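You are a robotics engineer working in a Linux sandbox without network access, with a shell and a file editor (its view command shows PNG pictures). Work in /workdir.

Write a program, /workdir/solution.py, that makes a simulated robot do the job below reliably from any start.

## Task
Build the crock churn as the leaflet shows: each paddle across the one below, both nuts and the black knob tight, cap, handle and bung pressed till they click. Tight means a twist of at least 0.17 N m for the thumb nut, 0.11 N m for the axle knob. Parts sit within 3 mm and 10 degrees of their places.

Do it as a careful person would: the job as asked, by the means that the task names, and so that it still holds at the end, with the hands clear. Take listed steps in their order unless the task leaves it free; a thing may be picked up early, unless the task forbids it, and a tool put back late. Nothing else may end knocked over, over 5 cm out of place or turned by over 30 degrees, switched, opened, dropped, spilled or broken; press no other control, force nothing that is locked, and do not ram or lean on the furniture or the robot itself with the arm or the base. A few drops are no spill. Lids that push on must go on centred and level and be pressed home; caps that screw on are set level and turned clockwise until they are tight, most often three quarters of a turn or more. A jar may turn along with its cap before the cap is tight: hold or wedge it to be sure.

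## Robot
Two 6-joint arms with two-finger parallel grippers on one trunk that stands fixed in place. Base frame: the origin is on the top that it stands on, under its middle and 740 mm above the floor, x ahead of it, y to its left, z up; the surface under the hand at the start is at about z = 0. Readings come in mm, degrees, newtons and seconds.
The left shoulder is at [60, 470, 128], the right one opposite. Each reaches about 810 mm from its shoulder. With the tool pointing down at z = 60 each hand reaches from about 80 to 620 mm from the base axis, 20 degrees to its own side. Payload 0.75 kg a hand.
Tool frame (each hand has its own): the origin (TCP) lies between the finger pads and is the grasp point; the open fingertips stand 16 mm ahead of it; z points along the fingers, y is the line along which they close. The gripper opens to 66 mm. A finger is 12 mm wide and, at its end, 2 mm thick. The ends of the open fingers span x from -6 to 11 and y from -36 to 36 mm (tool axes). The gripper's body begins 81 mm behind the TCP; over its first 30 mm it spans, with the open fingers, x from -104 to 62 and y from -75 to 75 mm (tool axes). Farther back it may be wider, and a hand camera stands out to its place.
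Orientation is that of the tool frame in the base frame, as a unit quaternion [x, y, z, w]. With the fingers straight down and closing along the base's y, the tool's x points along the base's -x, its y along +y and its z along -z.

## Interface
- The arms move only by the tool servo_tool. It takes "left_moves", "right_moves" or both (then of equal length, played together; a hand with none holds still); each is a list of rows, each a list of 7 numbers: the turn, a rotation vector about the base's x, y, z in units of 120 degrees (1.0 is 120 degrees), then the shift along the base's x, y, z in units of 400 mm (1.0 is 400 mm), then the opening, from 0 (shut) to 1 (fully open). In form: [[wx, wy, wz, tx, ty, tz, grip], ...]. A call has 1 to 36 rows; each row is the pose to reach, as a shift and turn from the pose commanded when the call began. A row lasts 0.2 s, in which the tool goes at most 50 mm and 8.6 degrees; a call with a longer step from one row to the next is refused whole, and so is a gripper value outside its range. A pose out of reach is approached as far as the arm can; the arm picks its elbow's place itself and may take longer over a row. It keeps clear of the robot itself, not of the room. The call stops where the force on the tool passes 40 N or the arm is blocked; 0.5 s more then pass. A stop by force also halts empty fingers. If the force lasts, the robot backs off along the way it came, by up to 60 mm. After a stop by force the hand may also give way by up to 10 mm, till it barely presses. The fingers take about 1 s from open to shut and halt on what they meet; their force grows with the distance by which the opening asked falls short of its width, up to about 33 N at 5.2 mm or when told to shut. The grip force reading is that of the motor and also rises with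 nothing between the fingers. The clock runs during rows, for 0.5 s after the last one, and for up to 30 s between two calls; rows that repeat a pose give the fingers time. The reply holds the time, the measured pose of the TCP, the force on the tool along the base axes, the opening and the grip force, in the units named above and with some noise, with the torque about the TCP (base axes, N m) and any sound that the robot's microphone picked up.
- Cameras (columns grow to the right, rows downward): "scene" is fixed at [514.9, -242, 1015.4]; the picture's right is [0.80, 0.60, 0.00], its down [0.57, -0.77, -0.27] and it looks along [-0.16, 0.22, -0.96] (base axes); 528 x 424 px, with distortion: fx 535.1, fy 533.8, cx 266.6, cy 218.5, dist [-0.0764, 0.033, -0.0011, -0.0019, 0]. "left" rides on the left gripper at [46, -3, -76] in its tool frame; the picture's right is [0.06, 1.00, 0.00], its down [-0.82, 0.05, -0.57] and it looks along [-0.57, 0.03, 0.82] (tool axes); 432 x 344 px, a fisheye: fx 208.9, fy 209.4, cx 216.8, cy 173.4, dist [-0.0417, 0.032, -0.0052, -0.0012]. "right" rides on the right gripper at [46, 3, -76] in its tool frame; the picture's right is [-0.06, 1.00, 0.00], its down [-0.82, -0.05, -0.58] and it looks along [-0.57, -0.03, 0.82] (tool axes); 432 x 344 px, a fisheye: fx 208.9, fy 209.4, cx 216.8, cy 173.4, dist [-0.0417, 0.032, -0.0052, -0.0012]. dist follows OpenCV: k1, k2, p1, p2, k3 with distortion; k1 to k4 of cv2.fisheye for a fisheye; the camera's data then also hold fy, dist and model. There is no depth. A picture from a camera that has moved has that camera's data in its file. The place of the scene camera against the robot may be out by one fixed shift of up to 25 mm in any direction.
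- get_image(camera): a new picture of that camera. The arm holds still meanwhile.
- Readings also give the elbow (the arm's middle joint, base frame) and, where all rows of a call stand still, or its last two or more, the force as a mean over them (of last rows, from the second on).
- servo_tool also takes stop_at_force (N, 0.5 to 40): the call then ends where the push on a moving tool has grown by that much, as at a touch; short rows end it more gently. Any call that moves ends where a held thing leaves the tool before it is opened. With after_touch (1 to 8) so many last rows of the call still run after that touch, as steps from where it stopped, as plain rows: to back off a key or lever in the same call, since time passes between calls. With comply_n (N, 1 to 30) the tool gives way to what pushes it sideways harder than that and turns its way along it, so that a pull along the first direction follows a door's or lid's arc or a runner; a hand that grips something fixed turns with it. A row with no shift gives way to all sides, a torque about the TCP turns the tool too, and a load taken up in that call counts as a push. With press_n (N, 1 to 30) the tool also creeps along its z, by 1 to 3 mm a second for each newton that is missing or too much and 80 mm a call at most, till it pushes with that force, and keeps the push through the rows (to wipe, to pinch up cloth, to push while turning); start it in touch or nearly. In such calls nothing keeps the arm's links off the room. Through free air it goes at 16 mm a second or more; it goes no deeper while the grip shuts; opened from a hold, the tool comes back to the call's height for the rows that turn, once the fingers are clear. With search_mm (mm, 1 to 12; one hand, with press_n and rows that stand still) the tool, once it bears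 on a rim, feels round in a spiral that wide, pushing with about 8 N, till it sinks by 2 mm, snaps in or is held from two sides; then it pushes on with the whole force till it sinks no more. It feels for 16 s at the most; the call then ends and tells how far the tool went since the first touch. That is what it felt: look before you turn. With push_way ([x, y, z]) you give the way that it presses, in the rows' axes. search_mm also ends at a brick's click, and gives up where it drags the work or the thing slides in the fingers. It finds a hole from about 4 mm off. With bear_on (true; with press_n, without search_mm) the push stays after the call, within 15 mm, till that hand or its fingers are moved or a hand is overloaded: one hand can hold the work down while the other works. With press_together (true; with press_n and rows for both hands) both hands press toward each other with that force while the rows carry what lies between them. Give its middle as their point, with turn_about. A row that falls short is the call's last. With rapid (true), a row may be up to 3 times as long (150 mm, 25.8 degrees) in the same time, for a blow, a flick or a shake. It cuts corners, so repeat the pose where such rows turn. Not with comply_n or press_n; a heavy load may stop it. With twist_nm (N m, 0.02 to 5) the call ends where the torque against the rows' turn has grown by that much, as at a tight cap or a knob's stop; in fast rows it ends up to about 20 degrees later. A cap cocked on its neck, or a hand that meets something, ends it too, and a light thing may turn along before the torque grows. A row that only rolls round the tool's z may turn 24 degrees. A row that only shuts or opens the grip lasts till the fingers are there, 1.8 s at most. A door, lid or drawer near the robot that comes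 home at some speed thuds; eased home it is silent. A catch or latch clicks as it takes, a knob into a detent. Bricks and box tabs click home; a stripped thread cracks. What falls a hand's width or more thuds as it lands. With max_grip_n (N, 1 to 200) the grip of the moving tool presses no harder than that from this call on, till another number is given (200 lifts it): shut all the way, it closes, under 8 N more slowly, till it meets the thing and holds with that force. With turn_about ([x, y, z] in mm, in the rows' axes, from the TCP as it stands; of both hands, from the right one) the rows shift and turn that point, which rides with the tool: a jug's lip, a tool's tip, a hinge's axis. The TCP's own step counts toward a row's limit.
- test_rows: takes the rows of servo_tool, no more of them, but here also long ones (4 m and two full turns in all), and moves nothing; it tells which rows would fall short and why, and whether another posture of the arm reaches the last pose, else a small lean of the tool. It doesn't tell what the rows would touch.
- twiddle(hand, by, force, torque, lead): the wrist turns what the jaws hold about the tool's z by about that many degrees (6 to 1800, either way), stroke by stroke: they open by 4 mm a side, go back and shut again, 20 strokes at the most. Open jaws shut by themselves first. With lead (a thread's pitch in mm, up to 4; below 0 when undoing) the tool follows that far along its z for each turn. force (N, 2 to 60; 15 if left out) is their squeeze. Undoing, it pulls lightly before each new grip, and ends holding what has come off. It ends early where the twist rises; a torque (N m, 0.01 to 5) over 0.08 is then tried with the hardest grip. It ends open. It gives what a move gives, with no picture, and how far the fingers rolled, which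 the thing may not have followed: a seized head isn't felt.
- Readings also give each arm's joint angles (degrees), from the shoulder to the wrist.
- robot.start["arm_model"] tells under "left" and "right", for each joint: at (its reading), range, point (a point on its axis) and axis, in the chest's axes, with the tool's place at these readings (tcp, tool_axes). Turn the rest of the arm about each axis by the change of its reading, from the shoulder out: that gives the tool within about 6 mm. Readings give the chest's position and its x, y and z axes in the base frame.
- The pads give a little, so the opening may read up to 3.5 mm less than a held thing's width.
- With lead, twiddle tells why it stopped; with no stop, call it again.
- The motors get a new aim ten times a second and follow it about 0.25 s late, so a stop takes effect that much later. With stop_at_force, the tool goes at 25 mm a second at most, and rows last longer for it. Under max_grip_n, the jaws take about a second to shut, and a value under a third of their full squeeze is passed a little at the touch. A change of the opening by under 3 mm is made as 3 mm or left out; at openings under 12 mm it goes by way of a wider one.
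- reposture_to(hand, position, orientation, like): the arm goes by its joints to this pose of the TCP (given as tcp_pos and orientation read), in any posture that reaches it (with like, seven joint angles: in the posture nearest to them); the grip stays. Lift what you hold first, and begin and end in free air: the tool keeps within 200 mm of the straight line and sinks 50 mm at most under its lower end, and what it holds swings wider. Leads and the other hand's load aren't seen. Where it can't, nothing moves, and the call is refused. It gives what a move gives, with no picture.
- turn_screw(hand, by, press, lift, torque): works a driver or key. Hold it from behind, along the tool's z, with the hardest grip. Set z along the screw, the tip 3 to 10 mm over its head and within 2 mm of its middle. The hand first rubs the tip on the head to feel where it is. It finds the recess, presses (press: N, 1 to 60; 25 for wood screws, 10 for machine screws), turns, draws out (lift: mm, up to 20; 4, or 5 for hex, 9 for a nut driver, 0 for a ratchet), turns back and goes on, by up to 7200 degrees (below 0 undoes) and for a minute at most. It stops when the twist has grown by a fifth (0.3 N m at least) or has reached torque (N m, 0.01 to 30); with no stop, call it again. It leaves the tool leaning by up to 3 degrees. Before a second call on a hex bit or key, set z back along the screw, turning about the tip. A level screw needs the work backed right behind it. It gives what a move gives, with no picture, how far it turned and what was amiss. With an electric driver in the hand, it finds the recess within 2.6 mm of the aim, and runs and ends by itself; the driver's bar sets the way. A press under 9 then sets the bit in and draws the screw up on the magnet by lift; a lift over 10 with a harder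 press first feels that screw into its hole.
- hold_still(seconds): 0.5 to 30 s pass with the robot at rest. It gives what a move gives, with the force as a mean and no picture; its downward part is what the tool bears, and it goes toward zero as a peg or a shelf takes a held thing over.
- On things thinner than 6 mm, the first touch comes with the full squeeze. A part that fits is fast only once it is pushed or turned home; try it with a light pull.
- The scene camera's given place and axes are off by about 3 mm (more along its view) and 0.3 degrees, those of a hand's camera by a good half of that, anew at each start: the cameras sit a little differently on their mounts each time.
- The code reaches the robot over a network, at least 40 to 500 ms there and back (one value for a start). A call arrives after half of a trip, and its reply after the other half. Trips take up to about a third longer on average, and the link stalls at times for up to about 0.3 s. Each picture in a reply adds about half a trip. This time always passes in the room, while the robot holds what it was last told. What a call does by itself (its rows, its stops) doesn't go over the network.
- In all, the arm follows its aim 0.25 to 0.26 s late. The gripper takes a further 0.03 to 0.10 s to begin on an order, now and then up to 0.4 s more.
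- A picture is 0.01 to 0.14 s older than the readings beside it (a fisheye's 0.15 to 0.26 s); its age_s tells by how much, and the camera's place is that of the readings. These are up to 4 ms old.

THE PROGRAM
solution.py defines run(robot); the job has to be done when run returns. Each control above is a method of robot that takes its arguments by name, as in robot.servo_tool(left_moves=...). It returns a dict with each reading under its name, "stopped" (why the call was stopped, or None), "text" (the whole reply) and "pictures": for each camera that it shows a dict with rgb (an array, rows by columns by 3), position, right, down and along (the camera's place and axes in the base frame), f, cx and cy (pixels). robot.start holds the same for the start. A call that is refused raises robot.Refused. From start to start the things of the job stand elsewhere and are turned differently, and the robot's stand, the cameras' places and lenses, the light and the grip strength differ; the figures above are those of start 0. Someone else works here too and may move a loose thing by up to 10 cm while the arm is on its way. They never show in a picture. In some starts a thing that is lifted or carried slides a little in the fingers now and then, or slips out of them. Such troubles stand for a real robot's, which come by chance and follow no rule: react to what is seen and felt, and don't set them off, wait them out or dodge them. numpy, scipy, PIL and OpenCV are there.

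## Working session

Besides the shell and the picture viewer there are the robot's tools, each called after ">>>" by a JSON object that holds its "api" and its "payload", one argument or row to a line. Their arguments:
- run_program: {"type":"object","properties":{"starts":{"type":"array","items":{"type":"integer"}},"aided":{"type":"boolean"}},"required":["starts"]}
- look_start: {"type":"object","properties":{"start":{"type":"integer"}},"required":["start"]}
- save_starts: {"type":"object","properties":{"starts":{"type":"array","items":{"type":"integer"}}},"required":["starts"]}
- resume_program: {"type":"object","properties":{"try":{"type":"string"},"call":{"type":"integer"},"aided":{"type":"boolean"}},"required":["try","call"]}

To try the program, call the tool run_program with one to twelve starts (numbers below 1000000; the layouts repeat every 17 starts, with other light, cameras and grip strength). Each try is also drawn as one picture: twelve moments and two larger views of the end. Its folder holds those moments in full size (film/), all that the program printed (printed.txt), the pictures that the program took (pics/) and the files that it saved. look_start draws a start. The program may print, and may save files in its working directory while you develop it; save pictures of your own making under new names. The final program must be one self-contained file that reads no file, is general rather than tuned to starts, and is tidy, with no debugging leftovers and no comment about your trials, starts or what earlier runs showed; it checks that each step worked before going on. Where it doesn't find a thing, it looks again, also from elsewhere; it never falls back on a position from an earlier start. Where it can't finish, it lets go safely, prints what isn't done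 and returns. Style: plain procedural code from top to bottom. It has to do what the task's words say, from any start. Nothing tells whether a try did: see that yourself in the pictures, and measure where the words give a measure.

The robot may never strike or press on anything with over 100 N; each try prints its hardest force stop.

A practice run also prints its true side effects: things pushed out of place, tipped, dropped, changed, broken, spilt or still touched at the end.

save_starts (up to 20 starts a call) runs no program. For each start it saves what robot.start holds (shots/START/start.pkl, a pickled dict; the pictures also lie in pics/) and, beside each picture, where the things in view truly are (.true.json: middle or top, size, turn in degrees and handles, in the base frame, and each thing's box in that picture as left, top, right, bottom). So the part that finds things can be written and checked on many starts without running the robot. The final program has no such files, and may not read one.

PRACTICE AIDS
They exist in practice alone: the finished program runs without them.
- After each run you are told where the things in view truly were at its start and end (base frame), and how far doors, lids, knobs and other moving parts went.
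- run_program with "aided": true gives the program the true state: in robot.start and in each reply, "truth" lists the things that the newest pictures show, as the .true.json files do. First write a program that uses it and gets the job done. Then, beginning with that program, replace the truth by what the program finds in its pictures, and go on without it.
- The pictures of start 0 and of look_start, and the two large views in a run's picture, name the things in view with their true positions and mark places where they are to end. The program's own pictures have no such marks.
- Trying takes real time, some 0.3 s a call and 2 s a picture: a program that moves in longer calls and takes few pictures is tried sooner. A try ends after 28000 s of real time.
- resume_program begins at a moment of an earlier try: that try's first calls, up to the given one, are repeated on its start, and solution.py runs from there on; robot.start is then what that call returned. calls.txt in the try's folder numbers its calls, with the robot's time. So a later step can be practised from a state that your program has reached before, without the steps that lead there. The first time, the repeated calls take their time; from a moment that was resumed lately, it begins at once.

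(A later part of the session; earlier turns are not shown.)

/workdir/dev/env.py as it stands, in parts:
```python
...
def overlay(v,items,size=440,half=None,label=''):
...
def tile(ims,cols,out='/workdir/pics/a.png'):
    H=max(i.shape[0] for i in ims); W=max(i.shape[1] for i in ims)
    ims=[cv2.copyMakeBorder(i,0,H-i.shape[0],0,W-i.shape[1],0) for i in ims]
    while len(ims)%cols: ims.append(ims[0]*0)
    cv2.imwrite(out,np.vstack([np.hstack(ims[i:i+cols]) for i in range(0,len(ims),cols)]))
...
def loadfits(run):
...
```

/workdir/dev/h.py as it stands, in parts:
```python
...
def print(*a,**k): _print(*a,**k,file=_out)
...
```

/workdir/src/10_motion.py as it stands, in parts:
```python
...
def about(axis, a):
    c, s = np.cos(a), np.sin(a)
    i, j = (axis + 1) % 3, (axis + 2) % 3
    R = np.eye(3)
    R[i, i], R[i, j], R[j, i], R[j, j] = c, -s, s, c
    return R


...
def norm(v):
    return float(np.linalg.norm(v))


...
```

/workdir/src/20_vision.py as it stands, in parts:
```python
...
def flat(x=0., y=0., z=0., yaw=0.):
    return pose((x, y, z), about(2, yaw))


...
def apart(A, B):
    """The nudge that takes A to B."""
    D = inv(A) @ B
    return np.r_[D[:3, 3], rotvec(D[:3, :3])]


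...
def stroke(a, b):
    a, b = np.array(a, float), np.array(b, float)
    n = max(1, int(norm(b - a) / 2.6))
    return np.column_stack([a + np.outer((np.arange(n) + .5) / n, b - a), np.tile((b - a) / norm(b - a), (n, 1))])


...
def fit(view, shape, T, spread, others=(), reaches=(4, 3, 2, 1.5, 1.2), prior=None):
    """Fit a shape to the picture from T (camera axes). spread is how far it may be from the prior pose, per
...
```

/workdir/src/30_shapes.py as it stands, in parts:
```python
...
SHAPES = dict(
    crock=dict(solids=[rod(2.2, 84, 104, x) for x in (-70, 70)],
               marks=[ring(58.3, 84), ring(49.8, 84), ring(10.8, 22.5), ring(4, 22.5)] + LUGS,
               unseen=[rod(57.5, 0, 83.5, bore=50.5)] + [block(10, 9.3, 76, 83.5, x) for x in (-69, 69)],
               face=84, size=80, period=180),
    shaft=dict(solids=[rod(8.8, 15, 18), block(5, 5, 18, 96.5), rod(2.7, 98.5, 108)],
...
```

```bash
cd /workdir; cat src/70_build.py; cat dev/h.py dev/e14.py
```

```text
# ---------------------------------------------------------------- putting the parts together

PLAY = dict(crock=np.array([.5, .5, .1, .001, .001, .008]), shaft=np.array([.3, .3, .1, .02, .02, .02]),
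            wheel=np.array([.5, .5, .3, .01, .01, .1]))        # how far these may shift within the churn


def new_job(name, on, rel, entry, level, clear, finish=None, lean=6, falls=(0,), twist=0.):
    """A part's seat is at rel on another. Counted from there, it meets its seat's mouth at the height entry,
    is surely in below level, and is free of everything at clear."""
    return dict(locals(), costs={}, thing=None, done=False)


def seat(job):
    return where(part(job['on'])) @ job['rel']


def over(thing, job, height):
    """The tool's pose with the held thing so high over its seat."""
    return seat(job) @ flat(z=height, yaw=job['turn']) @ inv(thing['pose'])


def height_of(thing, job):
    return (inv(seat(job)) @ where(thing))[2, 3]


def plan_way(thing, job):
    """Straight to its seat if that is easy enough, else by way of a better spot."""
    direct = plan_direct(thing, where(thing), job)
    relay = plan_relay(thing, job) if direct['cost'] > 60 else direct
    way = relay if relay['cost'] < direct['cost'] else direct
    if np.isinf(way['cost']):
        raise Trouble('no hand can bring the %s to its place' % thing['name'])
    return way


def fetch(thing, job):
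    """Get the thing into a hand that can put it in."""
    for _ in range(3):
        way = plan_way(thing, job)
        take_up(thing, way)
        if 'spot' not in way:
            return job.update(turn=way['turn'], fall=way['fall'])
        cost, spot = plan_spot(thing, job, way['hand'], thing['pose'])
        set_down(thing, spot if np.isfinite(cost) else way['spot'])
    raise Trouble('no hand can bring the %s to its place' % thing['name'])


def see_churn(view, radius=0):
    if see_landmark(view, radius) < GOOD:
        raise Trouble('the churn is not where it was')


def make_sure_it_fits(thing, job):
    hand, T = thing['hand'], over(thing, job, job['fall'])
    points = apply(T, hand_points(S[hand]['gap']))
    if not (can_reach(hand, T) and can_reach(hand, over(thing, job, job['clear'] + 8))) or room(points, obstacles(thing, seat(job))) < -1:
        raise Trouble('the %s sits askew in the fingers' % thing['name'])


def sight(thing, job, radius=0):
    """Look at the held thing and at its seat, both in one picture."""
    hand, on = thing['hand'], part(job['on'])
    view = look(hand)
    see_held(view, thing, SLIP / 2)
    (see_landmark if thing['name'] == 'plate' else see_churn)(view, radius)
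    if on is not S['landmark']:
        see_built(view, on, PLAY[job['on']])
    make_sure_it_fits(thing, job)


def hover(thing, job):
    """Hold the thing just over its seat's mouth."""
    settle(thing['hand'], over(thing, job, job['entry']), thing['pose'][:3, 3], job['clear'] - job['entry'] + 8)


def touch(thing, job, dx, dy):
    """Lower the thing at its seat's mouth, so far aside along the tool's axes. Gives the height at which it stops."""
    hand = thing['hand']
    dip(hand, pose(tool(hand)[:3, :3] @ (dx, dy, 0)) @ over(thing, job, job['entry']), thing['pose'][:3, 3], -7, free=False)
    return height_of(thing, job)


def engage(thing, job):
    """Bring the thing and get it past the mouth of its seat; where it stands on the rim, look and try beside."""
    hand = thing['hand']
    loosen(1.5)
    make_sure_it_fits(thing, job)
    travel(hand, over(thing, job, max(job['clear'] + 28, 122 - seat(job)[2, 3])))
    sight(thing, job, 20)
    hover(thing, job)
    for dx, dy in ((0, 0), (0, 0), (1.1, 0), (-1.1, 0), (0, 1.1), (0, -1.1), (0, 0), (2, 0), (-2, 0)):
        sight(thing, job)
        hover(thing, job)
        if touch(thing, job, dx, dy) < job['level']:
            return
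        dip(hand, over(thing, job, job['entry']), thing['pose'][:3, 3], job['clear'] - job['entry'] + 10, 5)
        loosen(1)
    raise Trouble('the %s does not go on' % thing['name'])


def release(thing, job, height=0.):
    hand = thing['hand']
    let_go(thing, 'built', seat(job) @ flat(z=height, yaw=job['turn']), thing['shape']['width'] + 8)
    rise(hand, job['clear'] - job['fall'] + 20, 12)


def slide_home(thing, job):
    hand = thing['hand']
    go(hand, raised(tool(hand), (job['fall'] or -3) - height_of(thing, job)), 5, learn=False)
    release(thing, job)


def roll(hand, by, step=22):
    """Roll the tool about the pads' middle by so many degrees, clockwise from behind. Gives the torque it ends with."""
    arm, n = S[hand], int(abs(by) / step) + 1
    p, R = chain(hand, arm['aim'])[2:]
    axis, pivot = R[:, 2], R[:, 0] * PINCH[0]
    rows = [[*(axis * by / 120 * (i + 1) / n).tolist(), 0, 0, 0, arm['grip']] for i in range(n)]
    reply = note(S['robot'].servo_tool(**{hand + '_moves': rows}, turn_about=pivot.tolist()))
    Q = turn(axis * np.radians(by))
    arm['aim'] = joints(hand, p + pivot - Q @ pivot, Q @ R)
    if fell_short(reply):
        lose_aim(hand)
    return -np.array(reply[hand + '_wrist_torque']) @ axis


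def mesh_home(thing, job):
    """Where the wheel's teeth stand on the pinion's, rock it till it sinks."""
    hand = thing['hand']
    go(hand, raised(tool(hand), -3 - height_of(thing, job)), 4, learn=False)
    for by in (6, -12, 18, -24, 30, -36, 42):
        if height_of(thing, job) < 5:
            break
        roll(hand, by, 4)
    go(hand, over(thing, job, -3), 3, learn=False)
    release(thing, job)


def astray(thing):
    """How far the pads' middle is off a part's axis."""
    return norm((apply(tool(thing['hand']), PINCH) - where(thing)[:3, 3])[:2])


def wind_back(thing):
    """Roll the open fingers back as far as they go. Gives what the wrist's own friction reads on the way."""
    hand = thing['hand']
    if S[hand]['lost'] or astray(thing) > 3.5:
        rise(hand, 30)
    if S[hand]['lost']:
        reposture(hand, S[hand]['q'])
    by = -155 - np.degrees(S[hand]['aim'][5])
    n = int(abs(by) / 109) + 1
    return [-roll(hand, by / n) for _ in range(n) if by < -10]


def straddle(thing, job):
    """Set the open fingers evenly round a part that sits on its thread."""
    hand = thing['hand']
    loosen(1.5)
    view = look(hand)
    see_churn(view)
    thing['pose'] = inv(base()) @ seat(job) @ flat(z=height_of(thing, job))
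    if see_built(view, thing, np.array([1.5, 1.5, 1.5, .02, .02, .01])) < GOOD:
        raise Trouble('the %s is not on its thread' % thing['name'])
    T = pose(np.r_[where(thing)[:2, 3], seat(job)[2, 3] + 9], about(2, yaw_of(tool(hand))) @ about(0, np.pi)) @ pose(-PINCH)
    off = apart(tool(hand), T)
    if astray(thing) > 3.5 or off[2] > 8 or norm(off[3:]) > np.radians(2.2):
        rise(hand, max(18 - off[2], 1))
        settle(hand, T, PINCH, 10)
    elif astray(thing) > 1.1 or abs(off[2]) > 2.5:
        dip(hand, T, PINCH, 7)
    else:
        return
    lower(hand, T)


def spin(thing, friction):
    """One quick stroke with a light grip; false if it met resistance."""
    hand = thing['hand']
    set_jaws(hand, 0, max_grip_n=11)
    for _ in range(4):
        if roll(hand, 76) - friction > .13 or S[hand]['lost'] or astray(thing) > 4:
            return False
    return True


def tighten(thing, twist, friction):
    """One stroke in small steps with the hardest grip; true once the twist is reached."""
    hand, felt, hard = thing['hand'], [0, 0], 0
    set_jaws(hand, 0)
    while S[hand]['aim'][5] < 2.6 and not S[hand]['lost'] and hard < 10 and astray(thing) < 5:
        felt.append(roll(hand, 3 if felt[-1] > .075 else 11) - friction)
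        hard += felt[-1] > .1
        if min(felt[-2:]) > twist or felt[-1] > twist + .07:
            return True
    return False


def screw_home(thing, job):
    hand, gap = thing['hand'], thing['shape']['width'] + 13
    if thing['state'] == 'held':
        let_go(thing, 'built', seat(job) @ flat(z=height_of(thing, job)), gap)
    else:
        use(hand)
        travel(hand, raised(where(thing), 40) @ inv(grasp(thing['shape'], heading(hand, where(thing)[:3, 3]) + np.pi / 2, 0)), gap / 66)
    friction, free, start = [], True, yaw_of(base())
    for _ in range(16):
        friction += wind_back(thing)
        straddle(thing, job)
        if abs(wrap(yaw_of(base()) - start)) > np.radians(14):
            raise Trouble('the crock turns along with the %s' % thing['name'])
        if free and height_of(thing, job) > 1.7:
            free, tight = spin(thing, np.median(friction or [.12])), False
        else:
            free, tight = True, tighten(thing, job['twist'], np.median(friction or [.12]))
        set_jaws(hand, gap, max_grip_n=200)
        if tight:
            return rise(hand, 30)
    raise Trouble('the %s does not get tight' % thing['name'])


def bear_down(hand, force):
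    """Lead shoulder and elbow so that the tool bears straight down with about that force; the wrist keeps its aim."""
    arm = S[hand]
    lever = np.array([chain(hand, arm['q'] + e)[2][2] - chain(hand, arm['q'])[2][2] for e in np.eye(6)[1:3] * 1e-5]) / 1e-2
    aim = arm['aim'].copy()
    aim[1:3] = arm['q'][1:3] + arm['lag'][1:3, 0] - force * lever / STIFFNESS
    return send(hand, spaced(hand, list(np.linspace(arm['aim'], aim, 5)[1:])) + [aim] * 2)


def press(hand, most, way):
    """Bear down ever harder, till it clicks, the force reads most, or the tool has sunk by more than the way."""
    floor = tool(hand)[2, 3] - way
    for force in range(4, most + 3, 3):
        reply = bear_down(hand, force)
        if S['clicked'] or reply['stopped'] or reply[hand + '_wrist_force'][2] > most or tool(hand)[2, 3] < floor:
            break
    bear_down(hand, 0)


def poke(thing, job):
    """Press on a part's top with the shut fingertips of the hand that gets there best."""
    points, world, P = hand_points(0), obstacles(thing), apply(where(thing), thing['shape']['top'] * UP)
    ways = [(hand, pointing(heading(hand, P) + swing, 0)) for hand in HANDS for swing in np.radians(range(-90, 91, 30))]
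    hand, R = min(ways, key=lambda way: pose_cost(way[0], pose(P, way[1]) @ pose(-TIP), points, world, 30) + 15 * (way[0] != thing['hand']))
    use(hand)
    travel(hand, pose(P + 25 * UP, R) @ pose(-TIP), grip=.6)
    loosen(1.5)
    view = look(hand)
    see_churn(view, 8)
    if see_built(view, thing, np.array([1.5, 1.5, 1, .07, .07, .01])) < GOOD or height_of(thing, job) > job['level'] + 2:
        raise Trouble('the %s does not stand in its seat' % thing['name'])
    set_jaws(hand, 0)
    T = pose(apply(where(thing), thing['shape']['top'] * UP), R) @ pose(-TIP)
    settle(hand, T, TIP, 10)
    dip(hand, T, TIP, -4, free=False)
    if norm((tool(hand) - T)[:3, 3]) < 6:
        press(hand, 33, 10)
    rise(hand, 25)


def press_home(thing, job):
    """Press a part in, first in the fingers and then, harder, with their tips, till it clicks."""
    S['clicked'] = S['clicked'] and thing['state'] == 'held'
    if thing['state'] == 'held':
        dip(thing['hand'], over(thing, job, 0), thing['pose'][:3, 3], -2, free=False)
        press(thing['hand'], 9, 8)
        release(thing, job, max(height_of(thing, job), 0))
    for _ in range(2):
        if not S['clicked']:
            poke(thing, job)
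    if not S['clicked']:
        raise Trouble('the %s does not click' % thing['name'])
    thing['pose'] = inv(base()) @ seat(job)


def inspect(thing, hand):
    """Look at a part of the churn from close above."""
    view = look_at(apply(where(thing), thing['shape']['top'] * UP), [hand])
    loosen(1.5)
    see_churn(view, 8)
    return view


def cover(plate):
    """From now on the plate stands for the churn; find the studs and the shaft against it."""
    shaft = part('shaft')
    shaft['pose'] = flat(z=8, yaw=wrap(yaw_of(S['top paddle']['pose']), np.pi / 2))
    S['landmark'] = plate
    view = inspect(shaft, plate['hand'])
    see_built(view, part('crock'), 2 * PLAY['crock'])
    see_built(view, shaft, PLAY['shaft'])


def check(thing, job):
    """Make sure that a part sits in its place."""
    if thing['name'] == 'plate':
        return cover(thing)
    score = see_built(inspect(thing, thing['hand']), thing, np.array([1, 1, 2.5, .01, .01, .1]))
    if thing['name'] == 'paddle':
        S['top paddle'] = thing
    return score, apart(seat(job) @ flat(yaw=job['turn']), where(thing))


def jobs():
    return ([new_job('shaft', 'crock', flat(z=8), 14, 11, 14, slide_home, 18)]
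            + [new_job('paddle', 'shaft', flat(z=19.5 + 13 * i, yaw=i * np.pi / 2), 78.5 - 13 * i, 75 - 13 * i, 88.5 - 13 * i,
                       slide_home, falls=range(0, 41, 5)) for i in range(4)]
            + [new_job('plate', 'crock', flat(z=84.5), 20, 17, 32, slide_home, 18)]
            + [new_job('nut', 'crock', flat(x, 0, 95), 9, 7.5, 9, screw_home, 0, twist=.22) for x in (-70, 70)]
            + [new_job('pinion', 'shaft', flat(z=87), 10, 6.8, 21, slide_home),
               new_job('cap', 'shaft', flat(z=100), 8, 5.5, 8, press_home),
               new_job('wheel', 'plate', flat(0, 45.5, 10), 21, 18, 31, mesh_home),
               new_job('knob', 'plate', flat(0, 45.5, 33.3), 8, 6.6, 8, screw_home, 0, twist=.16),
               new_job('handle', 'wheel', flat(0, 23.7, 8), 12.5, 9.5, 26, press_home),
               new_job('bung', 'plate', flat(0, -37.1, 13.5), 8, 8.2, 8, press_home)])
import traceback, glob
_out=open('trace.txt','w',buffering=1); _print=print
def print(*a,**k): _print(*a,**k,file=_out)
def now(): return S['reply']['time_s']
def B(T): 
    D=inv(base())@T; return '[%.1f %.1f %.1f | tilt %.1f %.1f yaw %.1f]'%(*D[:3,3],*np.degrees(D[:2,2]),np.degrees(yaw_of(D)))
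def key(r): return '%.2f_%.1f_%.1f'%(r['time_s'],r['left_tcp_pos'][0],r['right_tcp_pos'][0])
def checkpoint(tag):
    note(S['robot'].hold_still(seconds=.5))
    d={k:v for k,v in S.items() if k not in('robot',)}
    pickle.dump(d,open('/workdir/ck/%s.pkl'%key(S['reply']),'wb')); print('== CHECKPOINT',tag,'call',S['calls0']+len(LOG)-1,'t',now()); dump()
def restore(robot):
    if robot.start['time_s']>0:
        num=lambda k:np.array([float(x) for x in k.split('_')]); me=num(key(robot.start))
        f=min(glob.glob('/workdir/ck/*.pkl'),key=lambda f:norm((num(os.path.basename(f)[:-4])-me)*(5,1,1))); print('restore',f,me)
        S.update(pickle.load(open(f,'rb')))
        for t in S['things']: t['shape']=SHAPES[t['name']]
        return True
def traced(name,show):
    f=globals()[name]
    def g(*a,**k):
        r=f(*a,**k)
        try: print('%6.1f #%d %s %s'%(now(),len(LOG)-1,name,show(r,*a,**k)))
        except Exception as e: print(name,'?',repr(e))
        return r
    globals()[name]=g
def truths(name=None):
    for n,k,o in LOG[::-1]:
        if n=='get_image' and o.get('truth'):
            c=[t for t in o['truth'] if t['name']=='churn crock']
            if c: S['tc']=flat(*c[0]['centre'][:2],10,np.radians(c[0]['yaw']))
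            if 'tc' not in S: return ''
            return '; '.join('%s %s yaw %.0f tilt %s z %s'%(NAMES[t['name']],apply(inv(S['tc']),t['centre'])[:2].round(1),wrap(t['yaw']-np.degrees(yaw_of(S['tc'])),360),t['tilt'],np.array(t['foot_top_z'])-10) for t in o['truth'] if t['name'] in NAMES and NAMES[t['name']]==name)
    return ''
def G_(T): 
    D=T@np.diag([1,-1,-1,1]); return '%s rot %s'%(T[:3,3].round(2),np.degrees(np.r_[D[:2,2],yaw_of(D)]).round(1))
def extra(r): return [l for l in r['text'].split('\n') if not l.startswith(('left_','right_','time_s','chest','truth')) and l.strip() and 'joints allow' not in l]
traced('see_lying',lambda r,v,t,*a:'%s %s %.2f %s'%(t['name'],r,t.get('score',0),B(where(t))))
traced('see_held',lambda r,v,t,*a:'%s %.2f %s gap %.1f'%(t['name'],r,G_(t['pose']),S[t['hand']]['gap']))
traced('see_landmark',lambda r,*a:'%.2f %s'%(r,np.r_[S['x'][24:26],np.degrees(S['x'][26]),S['x'][27]].round(1)))
traced('see_built',lambda r,v,t,*a:'%s %.2f %s'%(t['name'],r,B(where(t))))
traced('settle',lambda r,h,T,p,*a:'askew %s'%(np.degrees(apart(tool(h,wrist_for(h,T,p)),T)[3:]).round(1)))
def held_(h):
    t=S[h]['held']; return B(where(t)) if t else 'tool '+B(tool(h))
def _dip(r,h,T,p,height=0.,*a,**k):
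    q=S[h]['q'].copy(); q[1]=wrist_for(h,T,p)[1]; e=T[:3,:3].T@(apply(tool(h,q),p)-apply(T,p))
    return 'h %.1f at %.1f err %.2f %.2f -> %s Fz %.0f %s'%(height,(apply(tool(h),p)-apply(T,p))[2],e[0],e[1],held_(h),r[h+'_wrist_force'][2],extra(r) or '')
traced('dip',_dip)
traced('touch',lambda r,t,j,dx,dy:'%s %s %s -> %.1f (entry %.1f)'%(t['name'],dx,dy,r,j['entry']))
#traced('see_turn',lambda r,v,t:'%s %.2f %s TRUTH %s'%(t['name'],r,B(where(t)),truths(t['name'])))
traced('check',lambda r,t,j:'%s %s TRUTH %s'%(t['name'],r and '%.2f %s %s'%(r[0],r[1][:3].round(1),np.degrees(r[1][3:]).round(1)),truths(t['name'])))
def _go(r,h,T,*a,**k):
    t=S[h]['held']
    return '%s miss %s F %s %s %s'%(h,(inv(base())[:3,:3]@(tool(h)[:3,3]-T[:3,3])).round(1),r[h+'_wrist_force'],B(where(t)) if t else '',extra(r) or '')
traced('go',_go)
traced('travel',lambda r,h,T,*a,**k:'%s miss %s'%(h,(tool(h)[:3,3]-T[:3,3]).round(1)))
traced('set_jaws',lambda r,h,g,**k:'%.1f -> %.1f %s'%(g,S[h]['gap'],extra(S['reply']) or ''))
traced('plan_direct',lambda r,*a:'%s %.0f'%(r.get('hand'),r['cost'])) if 0 else 0
def _roll(r,hand,by,*a,**k):
    R=S['reply']; arm=S[hand]
    return 'by %.0f roll %.1f Tz %.2f gap %.1f gf %.1f tool %s %s'%(by,np.degrees(arm['q'][5]),r,arm['gap'],R[hand+'_grip_force'],B(tool(hand)),extra(R) or '')
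traced('roll',_roll)
traced('straddle',lambda r,t,j:'tool %s TRUTH %s crock %s %.0f'%(B(tool(t['hand'])),truths(t['name'])[:60],S['tc'][:2,3],np.degrees(yaw_of(S['tc']))))
_send=send
def send(hand,aims,grips=None,**k):
    r=_send(hand,aims,grips,**k)
    if 'press_n' in k: print('%6.1f #%d press %s %s F %s gap %.1f %s'%(now(),len(LOG)-1,k['press_n'],held_(hand),r[hand+'_wrist_force'],S[hand]['gap'],extra(r)))
    return r
traced('bear_down',lambda r,h,f:'%s %s F %s gap %.1f %s'%(f,held_(h),r[h+'_wrist_force'],S[h]['gap'],extra(r) or ''))
def begin(robot):
    robot=Spy(robot); S['robot']=robot; st=robot.start
    if restore(robot):
        S['calls0']=0; return
    for h in HANDS: new_arm(st,h)
    note(st); S['calls0']=0; S['done']=0
    start_filter(st); unfold(); look('scene'); world_from_truth(LOG[-1][2]['truth'])
FITS=[]
_fit=fit
def fit(view,shape,T,spread,others=(),*a,**k):
    r=_fit(view,shape,T,spread,others,*a,**k)
    nm=lambda s:([n for n,x in SHAPES.items() if x is s]+[None])[0]
    FITS.append(dict(call=len(LOG)-1,name=nm(shape),T0=T,T=r[0],score=r[2],spread=spread,prior=k.get('prior'),others=[(nm(s),U) for s,U in others],clear=np.packbits(view['clear']),cam=view.get('name'),C=camera(view) if 'name' in view else None,base=base()))
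    return r
_dump=dump
def dump():
    _dump(); pickle.dump(FITS,open('fits.pkl','wb'))
def refresh():
    for h in HANDS: park(h)
    look('scene'); T=LOG[-1][2]['truth']; c=[t for t in T if t['name']=='churn crock'][0]
    for name in set(t['name'] for t in S['things'] if t['state']=='lying'):
        mine=[t for t in S['things'] if t['name']==name and t['state']=='lying']
        true=[t for t in T if NAMES.get(t['name'])==name and norm(np.array(t['centre'][:2])-c['centre'][:2])>85]
        for th,t in zip(mine,true):
            th['pose']=flat(*t['centre'][:2],t['foot_top_z'][0]-10,np.radians(t['yaw']))
            if t['tilt']>15 and not (name=='paddle' and t['tilt']>165): th['state']='fixed'
        for th in mine[len(true):]: th['state']='gone'
def run(robot):
    begin(robot)
    if S['done']==0:
        for h in HANDS:
            see_landmark(look_at(apply(base(),(0,0,84)),[h]),25)
        see_landmark(look('scene'),30)
        for P in ((145,50),(175,-105),(300,-105),(270,30),(-240,-115),(-240,30))[:LOOKS]:
            try: look_at(apply(base(),(*P,10)))
            except Trouble: print('no look',P)
        checkpoint('survey')
    for n,job in enumerate(jobs()):
        if n<S['done'] or n>=LAST: continue
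        for attempt in range(2):
            c=[t for t in S['things'] if t['name']==job['name'] and t['state']=='lying']
            if not c: print('NOTHING for',job['name']); break
            thing=min(c,key=lambda t:norm((where(t)-seat(job))[:2,3]))
            print('-----',n,job['name'])
            try:
                fetch(thing,job); S['clicked']=False; engage(thing,job); job['finish'](thing,job); check(thing,job); break
            except Exception:
                print(traceback.format_exc()); print('LAST',extra(S['reply']))
                try:
                    hand=min(HANDS,key=lambda h:tool(h)[2,3]); look(hand); print('TRUTH',truths(job['name']))
                    if thing['state']=='held':
                        if S[hand]['gap']>3 and norm((where(thing)-seat(job))[:2,3])<15:
                            go(hand,over(thing,job,job['clear']+25),8); set_down(thing,plan_spot(thing,job,hand,thing['pose'])[1])
                        else: S[hand]['held']=None; thing['state']='lying'; thing['pose']=flat(600,600)
                    set_jaws(hand,max(S[hand]['gap'],thing['shape']['width']+10),max_grip_n=200); go(hand,raised(tool(hand),45),12); refresh()
                except Exception: print(traceback.format_exc()); dump(); return
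                if thing['state']=='built': break
        if thing['state']!='built' and n in (0,5): break
        S['done']=n+1; checkpoint(job['name'])
    for h in HANDS: park(h)
    look('scene'); dump()
LOOKS=0; LAST=99
```

```bash
cd /workdir; cat dev/spy.py dev/truthworld.py dev/stock.py dev/ed.py sum show; tail -50 /tmp/g2
```

```text
import pickle, os, time
LOG=[]
class Spy:
    def __init__(s, r):
        s.r=r; s.start=r.start; s.Refused=r.Refused
        LOG.append(('start',{},r.start))
    def __getattr__(s, n):
        f=getattr(s.r,n)
        def g(**k):
            o=f(**k); LOG.append((n,k,o)); return o
        return g
def dump():
    pickle.dump(LOG,open('log.pkl','wb'))
np.set_printoptions(suppress=True,precision=2,linewidth=200)
NAMES={'churn crock':'crock','gear plate':'plate','churn paddle':'paddle','dasher shaft':'shaft','brass pinion':'pinion','crank wheel':'wheel','thumb nut':'nut','shaft cap':'cap','axle knob':'knob','crank handle':'handle','cork bung':'bung','crock churn leaflet':'leaflet'}
def world_from_truth(truth):
    S['things']=[]
    for t in truth:
        n=NAMES.get(t['name'])
        if not n: continue
        x,y=t['centre'][:2]; yaw=np.radians(t['yaw']); z=t['foot_top_z'][0]-10
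        if n=='crock':
            S['x'][24:27]=x,y,yaw; S['cov'][24,24]=S['cov'][25,25]=16; S['cov'][26,26]=.02**2
            S['landmark']=th=dict(name=n,shape=SHAPES[n],pose=np.eye(4),state='built')
        else: th=dict(name=n,shape=SHAPES[n],pose=flat(x,y,z,yaw),state='fixed' if n=='leaflet' else 'lying')
        if n=='leaflet': S['leaflet']=th
        S['things'].append(th)
    S['things'].append(dict(name='socket',shape=SHAPES['socket'],pose=part('shaft')['pose'].copy(),state='fixed'))
    S['things'].append(dict(name='rack',shape=SHAPES['rack'],pose=part('plate')['pose'].copy(),state='fixed'))
    S['things'].append(dict(name='board',shape=SHAPES['board'],pose=upright(base()@flat(0,-40),0),state='fixed'))
exec(open('/workdir/dev/feat.py').read())
WANT=[j['name'] for j in jobs()]
mode=sys.argv[1]
for s in map(int,sys.argv[2:]):
    V=setup('021_start%d'%s); view=V[0]; truth=view['truth']
    S['things'] = [new_thing('crock', flat(), 'built'), new_thing('board', flat(), 'fixed'), new_thing('leaflet', flat(z=-10), 'fixed')]
    S['landmark']=part('crock'); find_ground(view)
    for v in V[1:3]:
        fixtures = [(thing, inv(camera(view)) @ where(thing)) for thing in (part('board'), part('leaflet'))]
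        see_churn(v,25); see_landmark(view)
        for thing, T in fixtures: find_fixture(view, thing, [upright(camera(view) @ T, where(thing)[2, 3])], (25, 25), 2)
    for v,P in zip(V[4:],((145,50),(175,-105),(300,-105),(270,30),(-240,-115),(-240,30))): v['place']=apply(base(),(*P,10))
    ALL=[]; _j=globals().get('_j') or judged
    def judged(*a): t=_j(*a); ALL.append(t); return t
    if mode=='hands': view=dict(view,clear=view['clear']*0,ground=np.array([150,140,130.]))
    t0=time.time(); miss=take_stock([view]+(V[4:] if mode!='scene' else []),WANT)
    out=[]
    def err(t): return min((norm(where(t)[:2,3]-x['centre'][:2]),abs(wrap(np.degrees(yaw_of(where(t)))-x['yaw'],t['shape']['period'] or 1e-9)),where(t)[2,3]-x['foot_top_z'][0]) for x in truth if NAMES.get(x['name'])==t['name'])
    L=[t for t in S['things'] if t['state']=='lying']; l=part('leaflet')
    print(s,'%.0fs'%(time.time()-t0),'missing',miss,'leaf err %.1f'%err(l)[0],' '.join('%s %.2f%s'%(t['name'][:3],t['score'],'!%d,%d,%d'%err(t) if err(t)[0]>15 or err(t)[1]>6 or abs(err(t)[2])>4 else '') for t in L))
    wrong=sorted([t for t in ALL if err(t)[0]>17],key=lambda t:-t['score'])
    print('    wrong:',' '.join('%s %.2f%s@%s'%(t['name'][:3],t['score'],'F' if stands_free(t) else '',(inv(base())@where(t))[:3,3].round().astype(int).tolist()) for t in [t for t in wrong if stands_free(t)][:3]),flush=True)
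def sub(f, a, b, n=1):
    s=open(f).read(); assert a in s, (f,a); open(f,'w').write(s.replace(a,b) if n==0 else s.replace(a,b,n))
def cut(f, a, b, new):
    s=open(f).read(); i=s.index(a); j=s.index(b,i) if b else len(s); open(f,'w').write(s[:i]+new+s[j:])
m,v,sh,w,p,g,b=['/workdir/src/%s.py'%n for n in '10_motion 20_vision 30_shapes 40_world 50_plan 60_grasp 70_build'.split()]
#!/usr/bin/env python
import sys,glob,re
for d in sorted(glob.glob('/workdir/runs/%s_start*'%sys.argv[1]),key=lambda d:int(d.split('start')[1])):
    t=0; out=[]; job=''
    for l in open(d+'/trace.txt'):
        m=re.match(r'\s*([\d.]+) #(\d+) ',l)
        if m: t=float(m[1]); c=m[2]
        if l.startswith('-----'): job=l.split()[1]
        if re.match(r'(<run_path>\.Trouble|\w*Error|TROUBLE|NOTHING)',l): out.append('[%s @%d] %s'%(job,t,l.strip().replace('<run_path>.Trouble: ','').replace('TROUBLE ','').replace('the ','')[:70]))
    print(d.split('/')[-1],'t=%d:'%t,'; '.join(out))
#!/bin/sh
# show RUN FROM TO : compact trace
grep -v "^ *File\|~~\|\^\^\|Traceback\|^    \|^$\|CHECKPOINT" runs/$1/trace.txt | awk -v a="$2" -v b="$3" '{t=$1+0; if(t>0) T=t; if(T>=a && T<=b) print}' | cut -c1-${4:-170}
17 279s missing [] leaf err 1.7 pla 0.74 whe 0.78 pad 0.88 pad 0.87 pad 0.85 pad 0.84 sha 0.74 nut 0.83 nut 0.82 kno 0.80 pin 0.76 han 0.76 cap 0.76 bun 0.74
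    wrong: pad 0.51F@[170, -311, 0] pla 0.48F@[132, -255, 12] pla 0.48F@[322, -278, 12]
22 297s missing [] leaf err 8.8 pla 0.74 whe 0.79 pad 0.86 pad 0.85 pad 0.85 pad 0.81 sha 0.60 nut 0.82 kno 0.79 nut 0.77 cap 0.72 han 0.71 bun 0.69 pin 0.66!6,88,0
    wrong: pad 0.43F@[-160, 101, 0] whe 0.41F@[313, 183, 0] pla 0.40F@[-190, -225, 0]
24 284s missing [] leaf err 4.4 pla 0.76 whe 0.68 pad 0.86 pad 0.85 pad 0.83 pad 0.79 sha 0.60!3,7,0 nut 0.76 nut 0.73 kno 0.72 han 0.68 cap 0.66 pin 0.62!3,81,0 bun 0.53
    wrong: pad 0.42F@[-167, 106, 0] pad 0.42F@[-199, 106, 0] pad 0.42F@[-235, -288, 0]
```

View /workdir/start0/pics/000_scene.png

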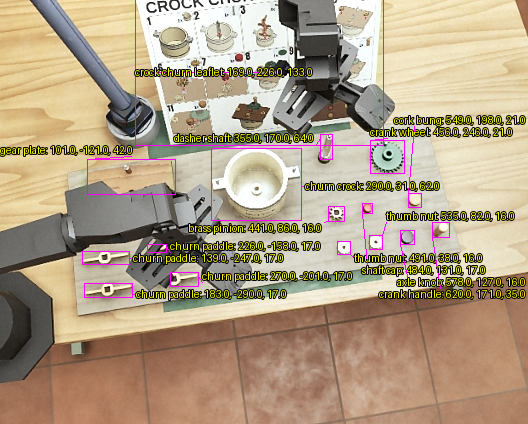

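```bash
cd /workdir; ls runs | tail -30; ls runs/024_start17 runs/024_start17/film; cat dev/env.py dev/feat.py; grep -n -- "-----\|CHECKPOINT" runs/024_start17/trace.txt | head -40
```

```text
019_start1
020_start4
021_start17
021_start18
021_start19
021_start20
021_start22
021_start23
021_start24
021_start25
021_start28
021_start30
021_start33
022_start17
022_start18
022_start19
022_start20
022_start22
022_start23
022_start24
022_start25
023_start19
024_start17
024_start18
024_start19
024_start20
024_start22
024_start23
024_start24
024_start25
runs/024_start17:
calls.txt
film
film.png
fits.pkl
log.pkl
pics
printed.txt
solution.py
trace.txt

runs/024_start17/film:
00_0s.png
01_41s.png
02_92s.png
03_156s.png
04_244s.png
05_381s.png
06_525s.png
07_650s.png
08_798s.png
09_983s.png
10_1210s.png
11_1292s.png
import pickle,glob,sys,json,time
for _f in sorted(glob.glob('/workdir/src/*.py')): exec(compile(open(_f).read(),_f,'exec'))
np.set_printoptions(suppress=True,precision=2,linewidth=200)
def loadrun(run):
    L=pickle.load(open(f'/workdir/runs/{run}/log.pkl','rb')); out=[]; last=None
    for i,(n,k,o) in enumerate(L):
        if 'left_tcp_pos' in o: last=o
        if n=='get_image':
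            v=as_view(o['pictures'][k['camera']]); v.update(hand=k['camera'],reply=last,truth=o.get('truth'),call=i); out.append(v)
    return L,out
def zoom(rgb,box,sc):
    x0,y0,x1,y1=box
    return cv2.resize(rgb[y0:y1,x0:x1],None,fx=sc,fy=sc,interpolation=cv2.INTER_CUBIC)[...,::-1].copy()
def overlay(v,items,size=440,half=None,label=''):
    uvs=[seen_edges(v,it[0],it[1],it[2] if len(it)>2 else ())[1] for it in items]; uv=np.vstack(uvs)
    if len(uv)==0: uv=np.array([[216.,172]])
    c=(uv.min(0)+uv.max(0))/2; H,W=v['rgb'].shape[:2]; h=int(half or min(np.ptp(uv,axis=0).max()/2+10,H/2))
    x0=int(np.clip(c[0]-h,0,W-2*h)); y0=int(np.clip(c[1]-h,0,H-2*h)); sc=size/(2*h)
    im=zoom(v['rgb'],(x0,y0,x0+2*h,y0+2*h),sc)
    for u,col in zip(uvs,[(0,255,0),(255,0,255),(255,255,0),(0,0,255)]*9):
        for a,b in u: cv2.circle(im,(int(round((a-x0+.5)*sc-.5)),int(round((b-y0+.5)*sc-.5))),1,col,-1)
    cv2.putText(im,label,(3,14),0,.5,(0,255,255),1)
    return im
def tile(ims,cols,out='/workdir/pics/a.png'):
    H=max(i.shape[0] for i in ims); W=max(i.shape[1] for i in ims)
    ims=[cv2.copyMakeBorder(i,0,H-i.shape[0],0,W-i.shape[1],0) for i in ims]
    while len(ims)%cols: ims.append(ims[0]*0)
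    cv2.imwrite(out,np.vstack([np.hstack(ims[i:i+cols]) for i in range(0,len(ims),cols)]))
def tr(truth,name): return [t for t in truth if name in t['name']]
def tpose(t): return flat(t['centre'][0],t['centre'][1],t['foot_top_z'][0],np.radians(t['yaw']))
def bundle(make,par,free,items,reaches=(2.5,2,1.5,1.2,1.2),verbose=True):
    """items: [view,T,spread,prior]; fits dims and poses"""
    global shaded
    par=dict(par); par0=dict(par); real=shaded
    for reach in reaches:
        A=np.eye(len(free))*.3; b=np.array([par0[k]-par[k] for k in free])*.3; keep=[]
        for it in items:
            v,T,spread,prior=it
            eye=inv(T)[:3,3]; rec=[]
            def sh(s,P,e): rec.append(real(s,P,e)); return rec[-1]
            shaded=sh; E=outline(make(par),eye); shaded=lambda s,P,e: rec[0]
            uv=pixels(v,apply(T,E[:,:3])); al=pixels(v,apply(T,E[:,:3]+.1*E[:,3:]))-uv; n=al[:,::-1]*(1,-1)/(np.linalg.norm(al,axis=1)[:,None]+1e-12)
            Jp=np.column_stack([((pixels(v,apply(T,outline(make({**par,k:par[k]+1e-6}),eye)[:,:3]))-uv)*n).sum(1)/1e-6 for k in free])
            shaded=real
            J=np.column_stack([((pixels(v,apply(nudged(T,d),E[:,:3]))-uv)*n).sum(1)/1e-3 for d in np.eye(6)*1e-3])
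            ok=sample(v['clear'],uv,cv2.INTER_NEAREST)>0
            off,st=nearest_edges(v,uv,n,reach); w=ok*np.clip((st-5)/25,0,1)/(1+(off/(.3*reach))**2)/.25
            K=np.diag(1/np.square(spread)); H=J.T@(J*w[:,None])+K; g=J.T@(w*off)+K@apart(T,prior); X=J.T@(Jp*w[:,None])
            A+=Jp.T@(Jp*w[:,None])-X.T@np.linalg.solve(H,X); b+=Jp.T@(w*off)-X.T@np.linalg.solve(H,g); keep.append((H,g,X))
        d=np.linalg.solve(A,b)
        for k,x in zip(free,d): par[k]+=x
        for it,(H,g,X) in zip(items,keep): it[1]=nudged(it[1],np.linalg.solve(H,g-X@d))
    if verbose: print(' '.join('%s=%.2f(%.2f)'%(k,par[k],s) for k,s in zip(free,np.sqrt(np.diag(inv(A))))))
    return par
def loadfits(run):
    L=pickle.load(open(f'/workdir/runs/{run}/log.pkl','rb')); F=pickle.load(open(f'/workdir/runs/{run}/fits.pkl','rb')); out=[]; views={}
    for f in F:
        if not f['name'] or not f['cam']: continue
        c=f['call']
        while f['cam'] not in L[c][2].get('pictures',{}): c-=1
        if c not in views:
            v=as_view(L[c][2]['pictures'][f['cam']]); v['clear']=np.unpackbits(f['clear'])[:v['clear'].size].reshape(v['clear'].shape); v['truth']=L[c][2].get('truth'); views[c]=v
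        f['view']=views[c]; f['run']=run; f['others']=[(SHAPES[n],U) for n,U in f['others'] if n]; out.append(f)
    return L,out
def showfits(F,cols=5,size=380,half=None):
    tile([overlay(f['view'],[(SHAPES[f['name']],f['T'],f['others'])],size,half,'#%d %s %.2f'%(f['call'],f['name'],f['score'])) for f in F],cols)
def tcrop(L,c,name,size=330,mm=30,k=0):
    o=L[c][2]; cam=list(o['pictures'])[0]; pic=o['pictures'][cam]; t=[t for t in o.get('truth',[]) if name in t['name']]
    if len(t)<=k: return None
    X=apply(inv(camera_pose(pic)),t[k]['centre']); cx,cy=pixels(pic,X).round().astype(int); h=int(mm*pic['f']/norm(X))+8
    rgb=cv2.copyMakeBorder(pic['rgb'],200,200,200,200,0); x0,y0=cx-h+200,cy-h+200
    im=zoom(rgb,(x0,y0,x0+2*h,y0+2*h),size/(2*h)); cv2.putText(im,str(c),(3,14),0,.5,(0,255,255),1); return im
exec(open('/workdir/dev/env.py').read()); exec(open('/workdir/dev/truthworld.py').read())
def setup(run):
    L=pickle.load(open(f'/workdir/runs/{run}/log.pkl','rb')); st=L[0][2]
    S.clear()
    for h in HANDS: new_arm(st,h)
    note(st); start_filter(st); V=[]
    for i,(n,k,o) in enumerate(L):
        if 'left_tcp_pos' in o: note(o)
        if n=='get_image':
            class R:
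                def get_image(s,camera): return o
            S['robot']=R(); v=look(k['camera']); v['truth']=o.get('truth'); v['call']=i; V.append(v)
            if len(V)>=10: break
    return V
STARTS=(17,18,19,20,22,23,24,25,28,30,33)
if __name__=='__main__' and sys.argv[0].endswith('feat.py'):
    rows=[]; small=['nut','knob','bung','cap','handle','pinion']
    for s in STARTS:
        V=setup('021_start%d'%s); world_from_truth(V[0]['truth'])
        for v in V[1:3]: see_landmark(v,25)
        see_landmark(V[3],30)
        for v in V[3:]:
            C=camera(v); im,cl=ortho(v,C,apply(base(),(0,-40,0)),60,6); g=np.arange(-60,61)*6; P=apply(base(),(0,-40,0))+np.stack([*np.meshgrid(g,g),np.zeros((121,121))],-1); Q=apply(inv(base()),P)
            m=(cl>0)&(abs(Q[...,0])<350)&(Q[...,1]>-170)&(Q[...,1]<90); ref=np.median(im[m],0)
            for t in S['things']:
                if t['state']!='lying': continue
                W=where(t); d=norm(W[:3,3]-C[:3,3])
                if v['name']!='scene' and d>300: continue
                P_,uv,_=seen_edges(v,t['shape'],inv(C)@W)
                if len(uv)<.8*len(outline(t['shape'],apply(inv(W),C[:3,3]))): continue
                sc={}
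                for n in ([t['name']] if t['name'] not in small else small):
                    best=(0,None)
                    for _,T in search(v,C,SHAPES[n],W,10,yaws_near(SHAPES[n],yaw_of(W),20),2):
                        U,_,x=fit(v,SHAPES[n],inv(C)@T,LOOSE*(1,1,3,3,3,1)); best=max(best,(x,U),key=first)
                    sc[n]=best[0]
                    if n==t['name']: own=best[1]
                if own is None: continue
                uv=seen_edges(v,t['shape'],own)[1]; c=uv.mean(0); px=np.vstack([sample(v['image'],c+(uv-c)*f) for f in (.3,.5,.7,.85)])
                lg=np.log((px+8)/(ref+8))
                sh=t['shape']; top=np.log(sample(v['image'],pixels(v,apply(own,np.vstack([(0,0,sh['top']),ring(.55*sh['size'],sh['top'])[:,:3]]))))+8); rim=np.median(top[1:],0); c_=rim-np.log(ref+8); rows.append(dict(s=s,cam=v['name'],name=t['name'],res=v['f']/d,sc=sc,lg=lg,f=(c_.mean(),c_[0]-c_[1],c_[1]-c_[2],(top[0]-rim).mean())))
    pickle.dump(rows,open('/tmp/feat.pkl','wb'))
7:== CHECKPOINT survey call 17 t 35.0
8:----- 0 shaft
37:== CHECKPOINT shaft call 41 t 82.1
38:----- 1 paddle
84:== CHECKPOINT paddle call 73 t 149.5
85:----- 2 paddle
123:== CHECKPOINT paddle call 100 t 206.5
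124:----- 3 paddle
154:== CHECKPOINT paddle call 121 t 248.4
155:----- 4 paddle
242:== CHECKPOINT paddle call 169 t 352.2
243:----- 5 plate
272:== CHECKPOINT plate call 190 t 392.2
273:----- 6 nut
409:== CHECKPOINT nut call 297 t 585.8
410:----- 7 nut
494:== CHECKPOINT nut call 350 t 681.5
495:----- 8 pinion
525:== CHECKPOINT pinion call 372 t 721.2
526:----- 9 cap
572:== CHECKPOINT cap call 408 t 788.8
573:----- 10 wheel
602:== CHECKPOINT wheel call 430 t 831.1
603:----- 11 knob
810:== CHECKPOINT knob call 614 t 1115.6
811:----- 12 handle
884:== CHECKPOINT handle call 675 t 1235.6
885:----- 13 bung
931:== CHECKPOINT bung call 705 t 1291.5
```

```bash
cd /workdir; cat > dev/t.py <<'E'
exec(open('/workdir/dev/env.py').read())
ims=[]
for s in (17,18,20,23):
    L,F=loadfits('024_start%d'%s)
    P=[f for f in F if f['name']=='pinion' and f['score']>.4]
    calls=sorted(set(f['call'] for f in P))[:3]
    for c in calls:
        f=max([f for f in P if f['call']==c],key=lambda f:f['score'])
        ims.append(overlay(f['view'],[(SHAPES['pinion'],f['T'],f['others'])],320,40,'%d #%d %.2f'%(s,c,f['score'])))
tile(ims,6)
E
python dev/t.py
```

```text
(no output)
```

View /workdir/pics/a.png

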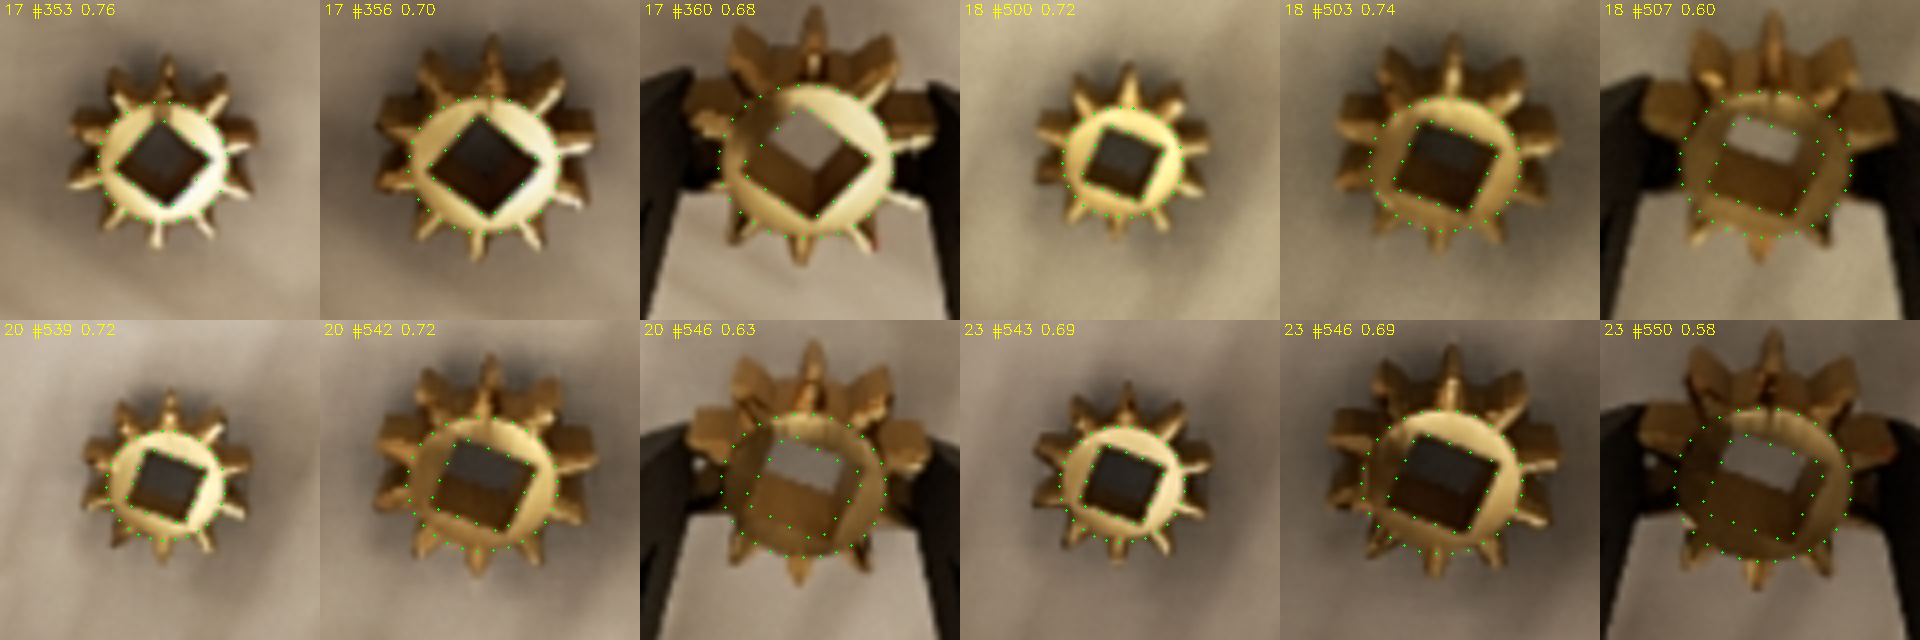

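```bash
cd /workdir; cat > dev/t.py <<'E'
exec(open('/workdir/dev/env.py').read())
ims=[]
def teeth(w0,w1,r0,r1,z): return [stroke(about(2,a)@(r0,s*w0,z),about(2,a)@(r1,s*w1,z)) for a in np.radians(range(18,360,36)) for s in (-1,1)]
base_=SHAPES['pinion']
var={'old':base_}
for k in ((1.2,.6,10.5,14.5,11.6),(1,1,10.5,14.5,11.2),(1.2,.8,10,15.3,11.2),(.9,.6,10,15.3,11.6)):
    var[k]=dict(base_,marks=base_['marks']+teeth(*k))
res={k:[] for k in var}
for s in (17,18,19,20,22,23,24,25):
    L,F=loadfits('024_start%d'%s)
    P=[f for f in F if f['name']=='pinion' and f['score']>.4]
    calls=sorted(set(f['call'] for f in P))
    for i,c in enumerate(calls[:5]):
        f=max([f for f in P if f['call']==c],key=lambda f:f['score'])
        for k,shp in var.items():
            sp=np.array([2,2,.3,.003,.003,.12]) if i<2 else np.array([1,1,1,.04,.04,.08])
            a=fit(f['view'],shp,f['T'],sp,f['others']); b=fit(f['view'],shp,f['T']@flat(yaw=np.pi/2),sp,f['others'])
            d=apart(f['T'],a[0]); res[k].append((i,a[2],b[2],norm(d[:2]),np.degrees(d[5])))
for k,r in res.items():
    r=np.array(r); print(k)
    for m in (r[:,0]==0,r[:,0]==1,r[:,0]>1): print('   right %.2f (min %.2f) diff %.2f (min %.2f) shift %.2f yaw %.1f sd %.1f'%(r[m,1].mean(),r[m,1].min(),(r[m,1]-r[m,2]).mean(),(r[m,1]-r[m,2]).min(),r[m,3].mean(),r[m,4].mean(),r[m,4].std()))
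E
python dev/t.py
```

```text
old
   right 0.72 (min 0.63) diff 0.00 (min -0.02) shift 0.03 yaw -0.0 sd 0.0
   right 0.71 (min 0.68) diff 0.01 (min -0.01) shift 0.03 yaw 0.4 sd 0.1
   right 0.68 (min 0.57) diff 0.00 (min -0.03) shift 0.12 yaw 0.3 sd 0.9
(1.2, 0.6, 10.5, 14.5, 11.6)
   right 0.74 (min 0.69) diff 0.18 (min 0.14) shift 0.04 yaw -0.1 sd 0.6
   right 0.68 (min 0.64) diff 0.16 (min 0.12) shift 0.05 yaw -0.0 sd 0.8
   right 0.66 (min 0.51) diff 0.12 (min 0.04) shift 0.15 yaw 0.7 sd 1.7
(1, 1, 10.5, 14.5, 11.2)
   right 0.72 (min 0.63) diff 0.00 (min -0.02) shift 0.03 yaw -0.0 sd 0.0
   right 0.71 (min 0.68) diff 0.01 (min -0.01) shift 0.03 yaw 0.4 sd 0.1
   right 0.68 (min 0.57) diff 0.00 (min -0.03) shift 0.12 yaw 0.3 sd 0.9
(1.2, 0.8, 10, 15.3, 11.2)
   right 0.70 (min 0.66) diff 0.15 (min 0.12) shift 0.05 yaw -0.7 sd 0.7
   right 0.65 (min 0.61) diff 0.13 (min 0.08) shift 0.04 yaw -0.6 sd 0.4
   right 0.66 (min 0.52) diff 0.11 (min 0.02) shift 0.12 yaw 0.1 sd 1.9
(0.9, 0.6, 10, 15.3, 11.6)
   right 0.74 (min 0.68) diff 0.25 (min 0.18) shift 0.04 yaw -0.2 sd 0.5
   right 0.66 (min 0.61) diff 0.22 (min 0.18) shift 0.03 yaw -0.2 sd 0.2
   right 0.65 (min 0.49) diff 0.18 (min 0.05) shift 0.16 yaw -0.0 sd 1.8
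```

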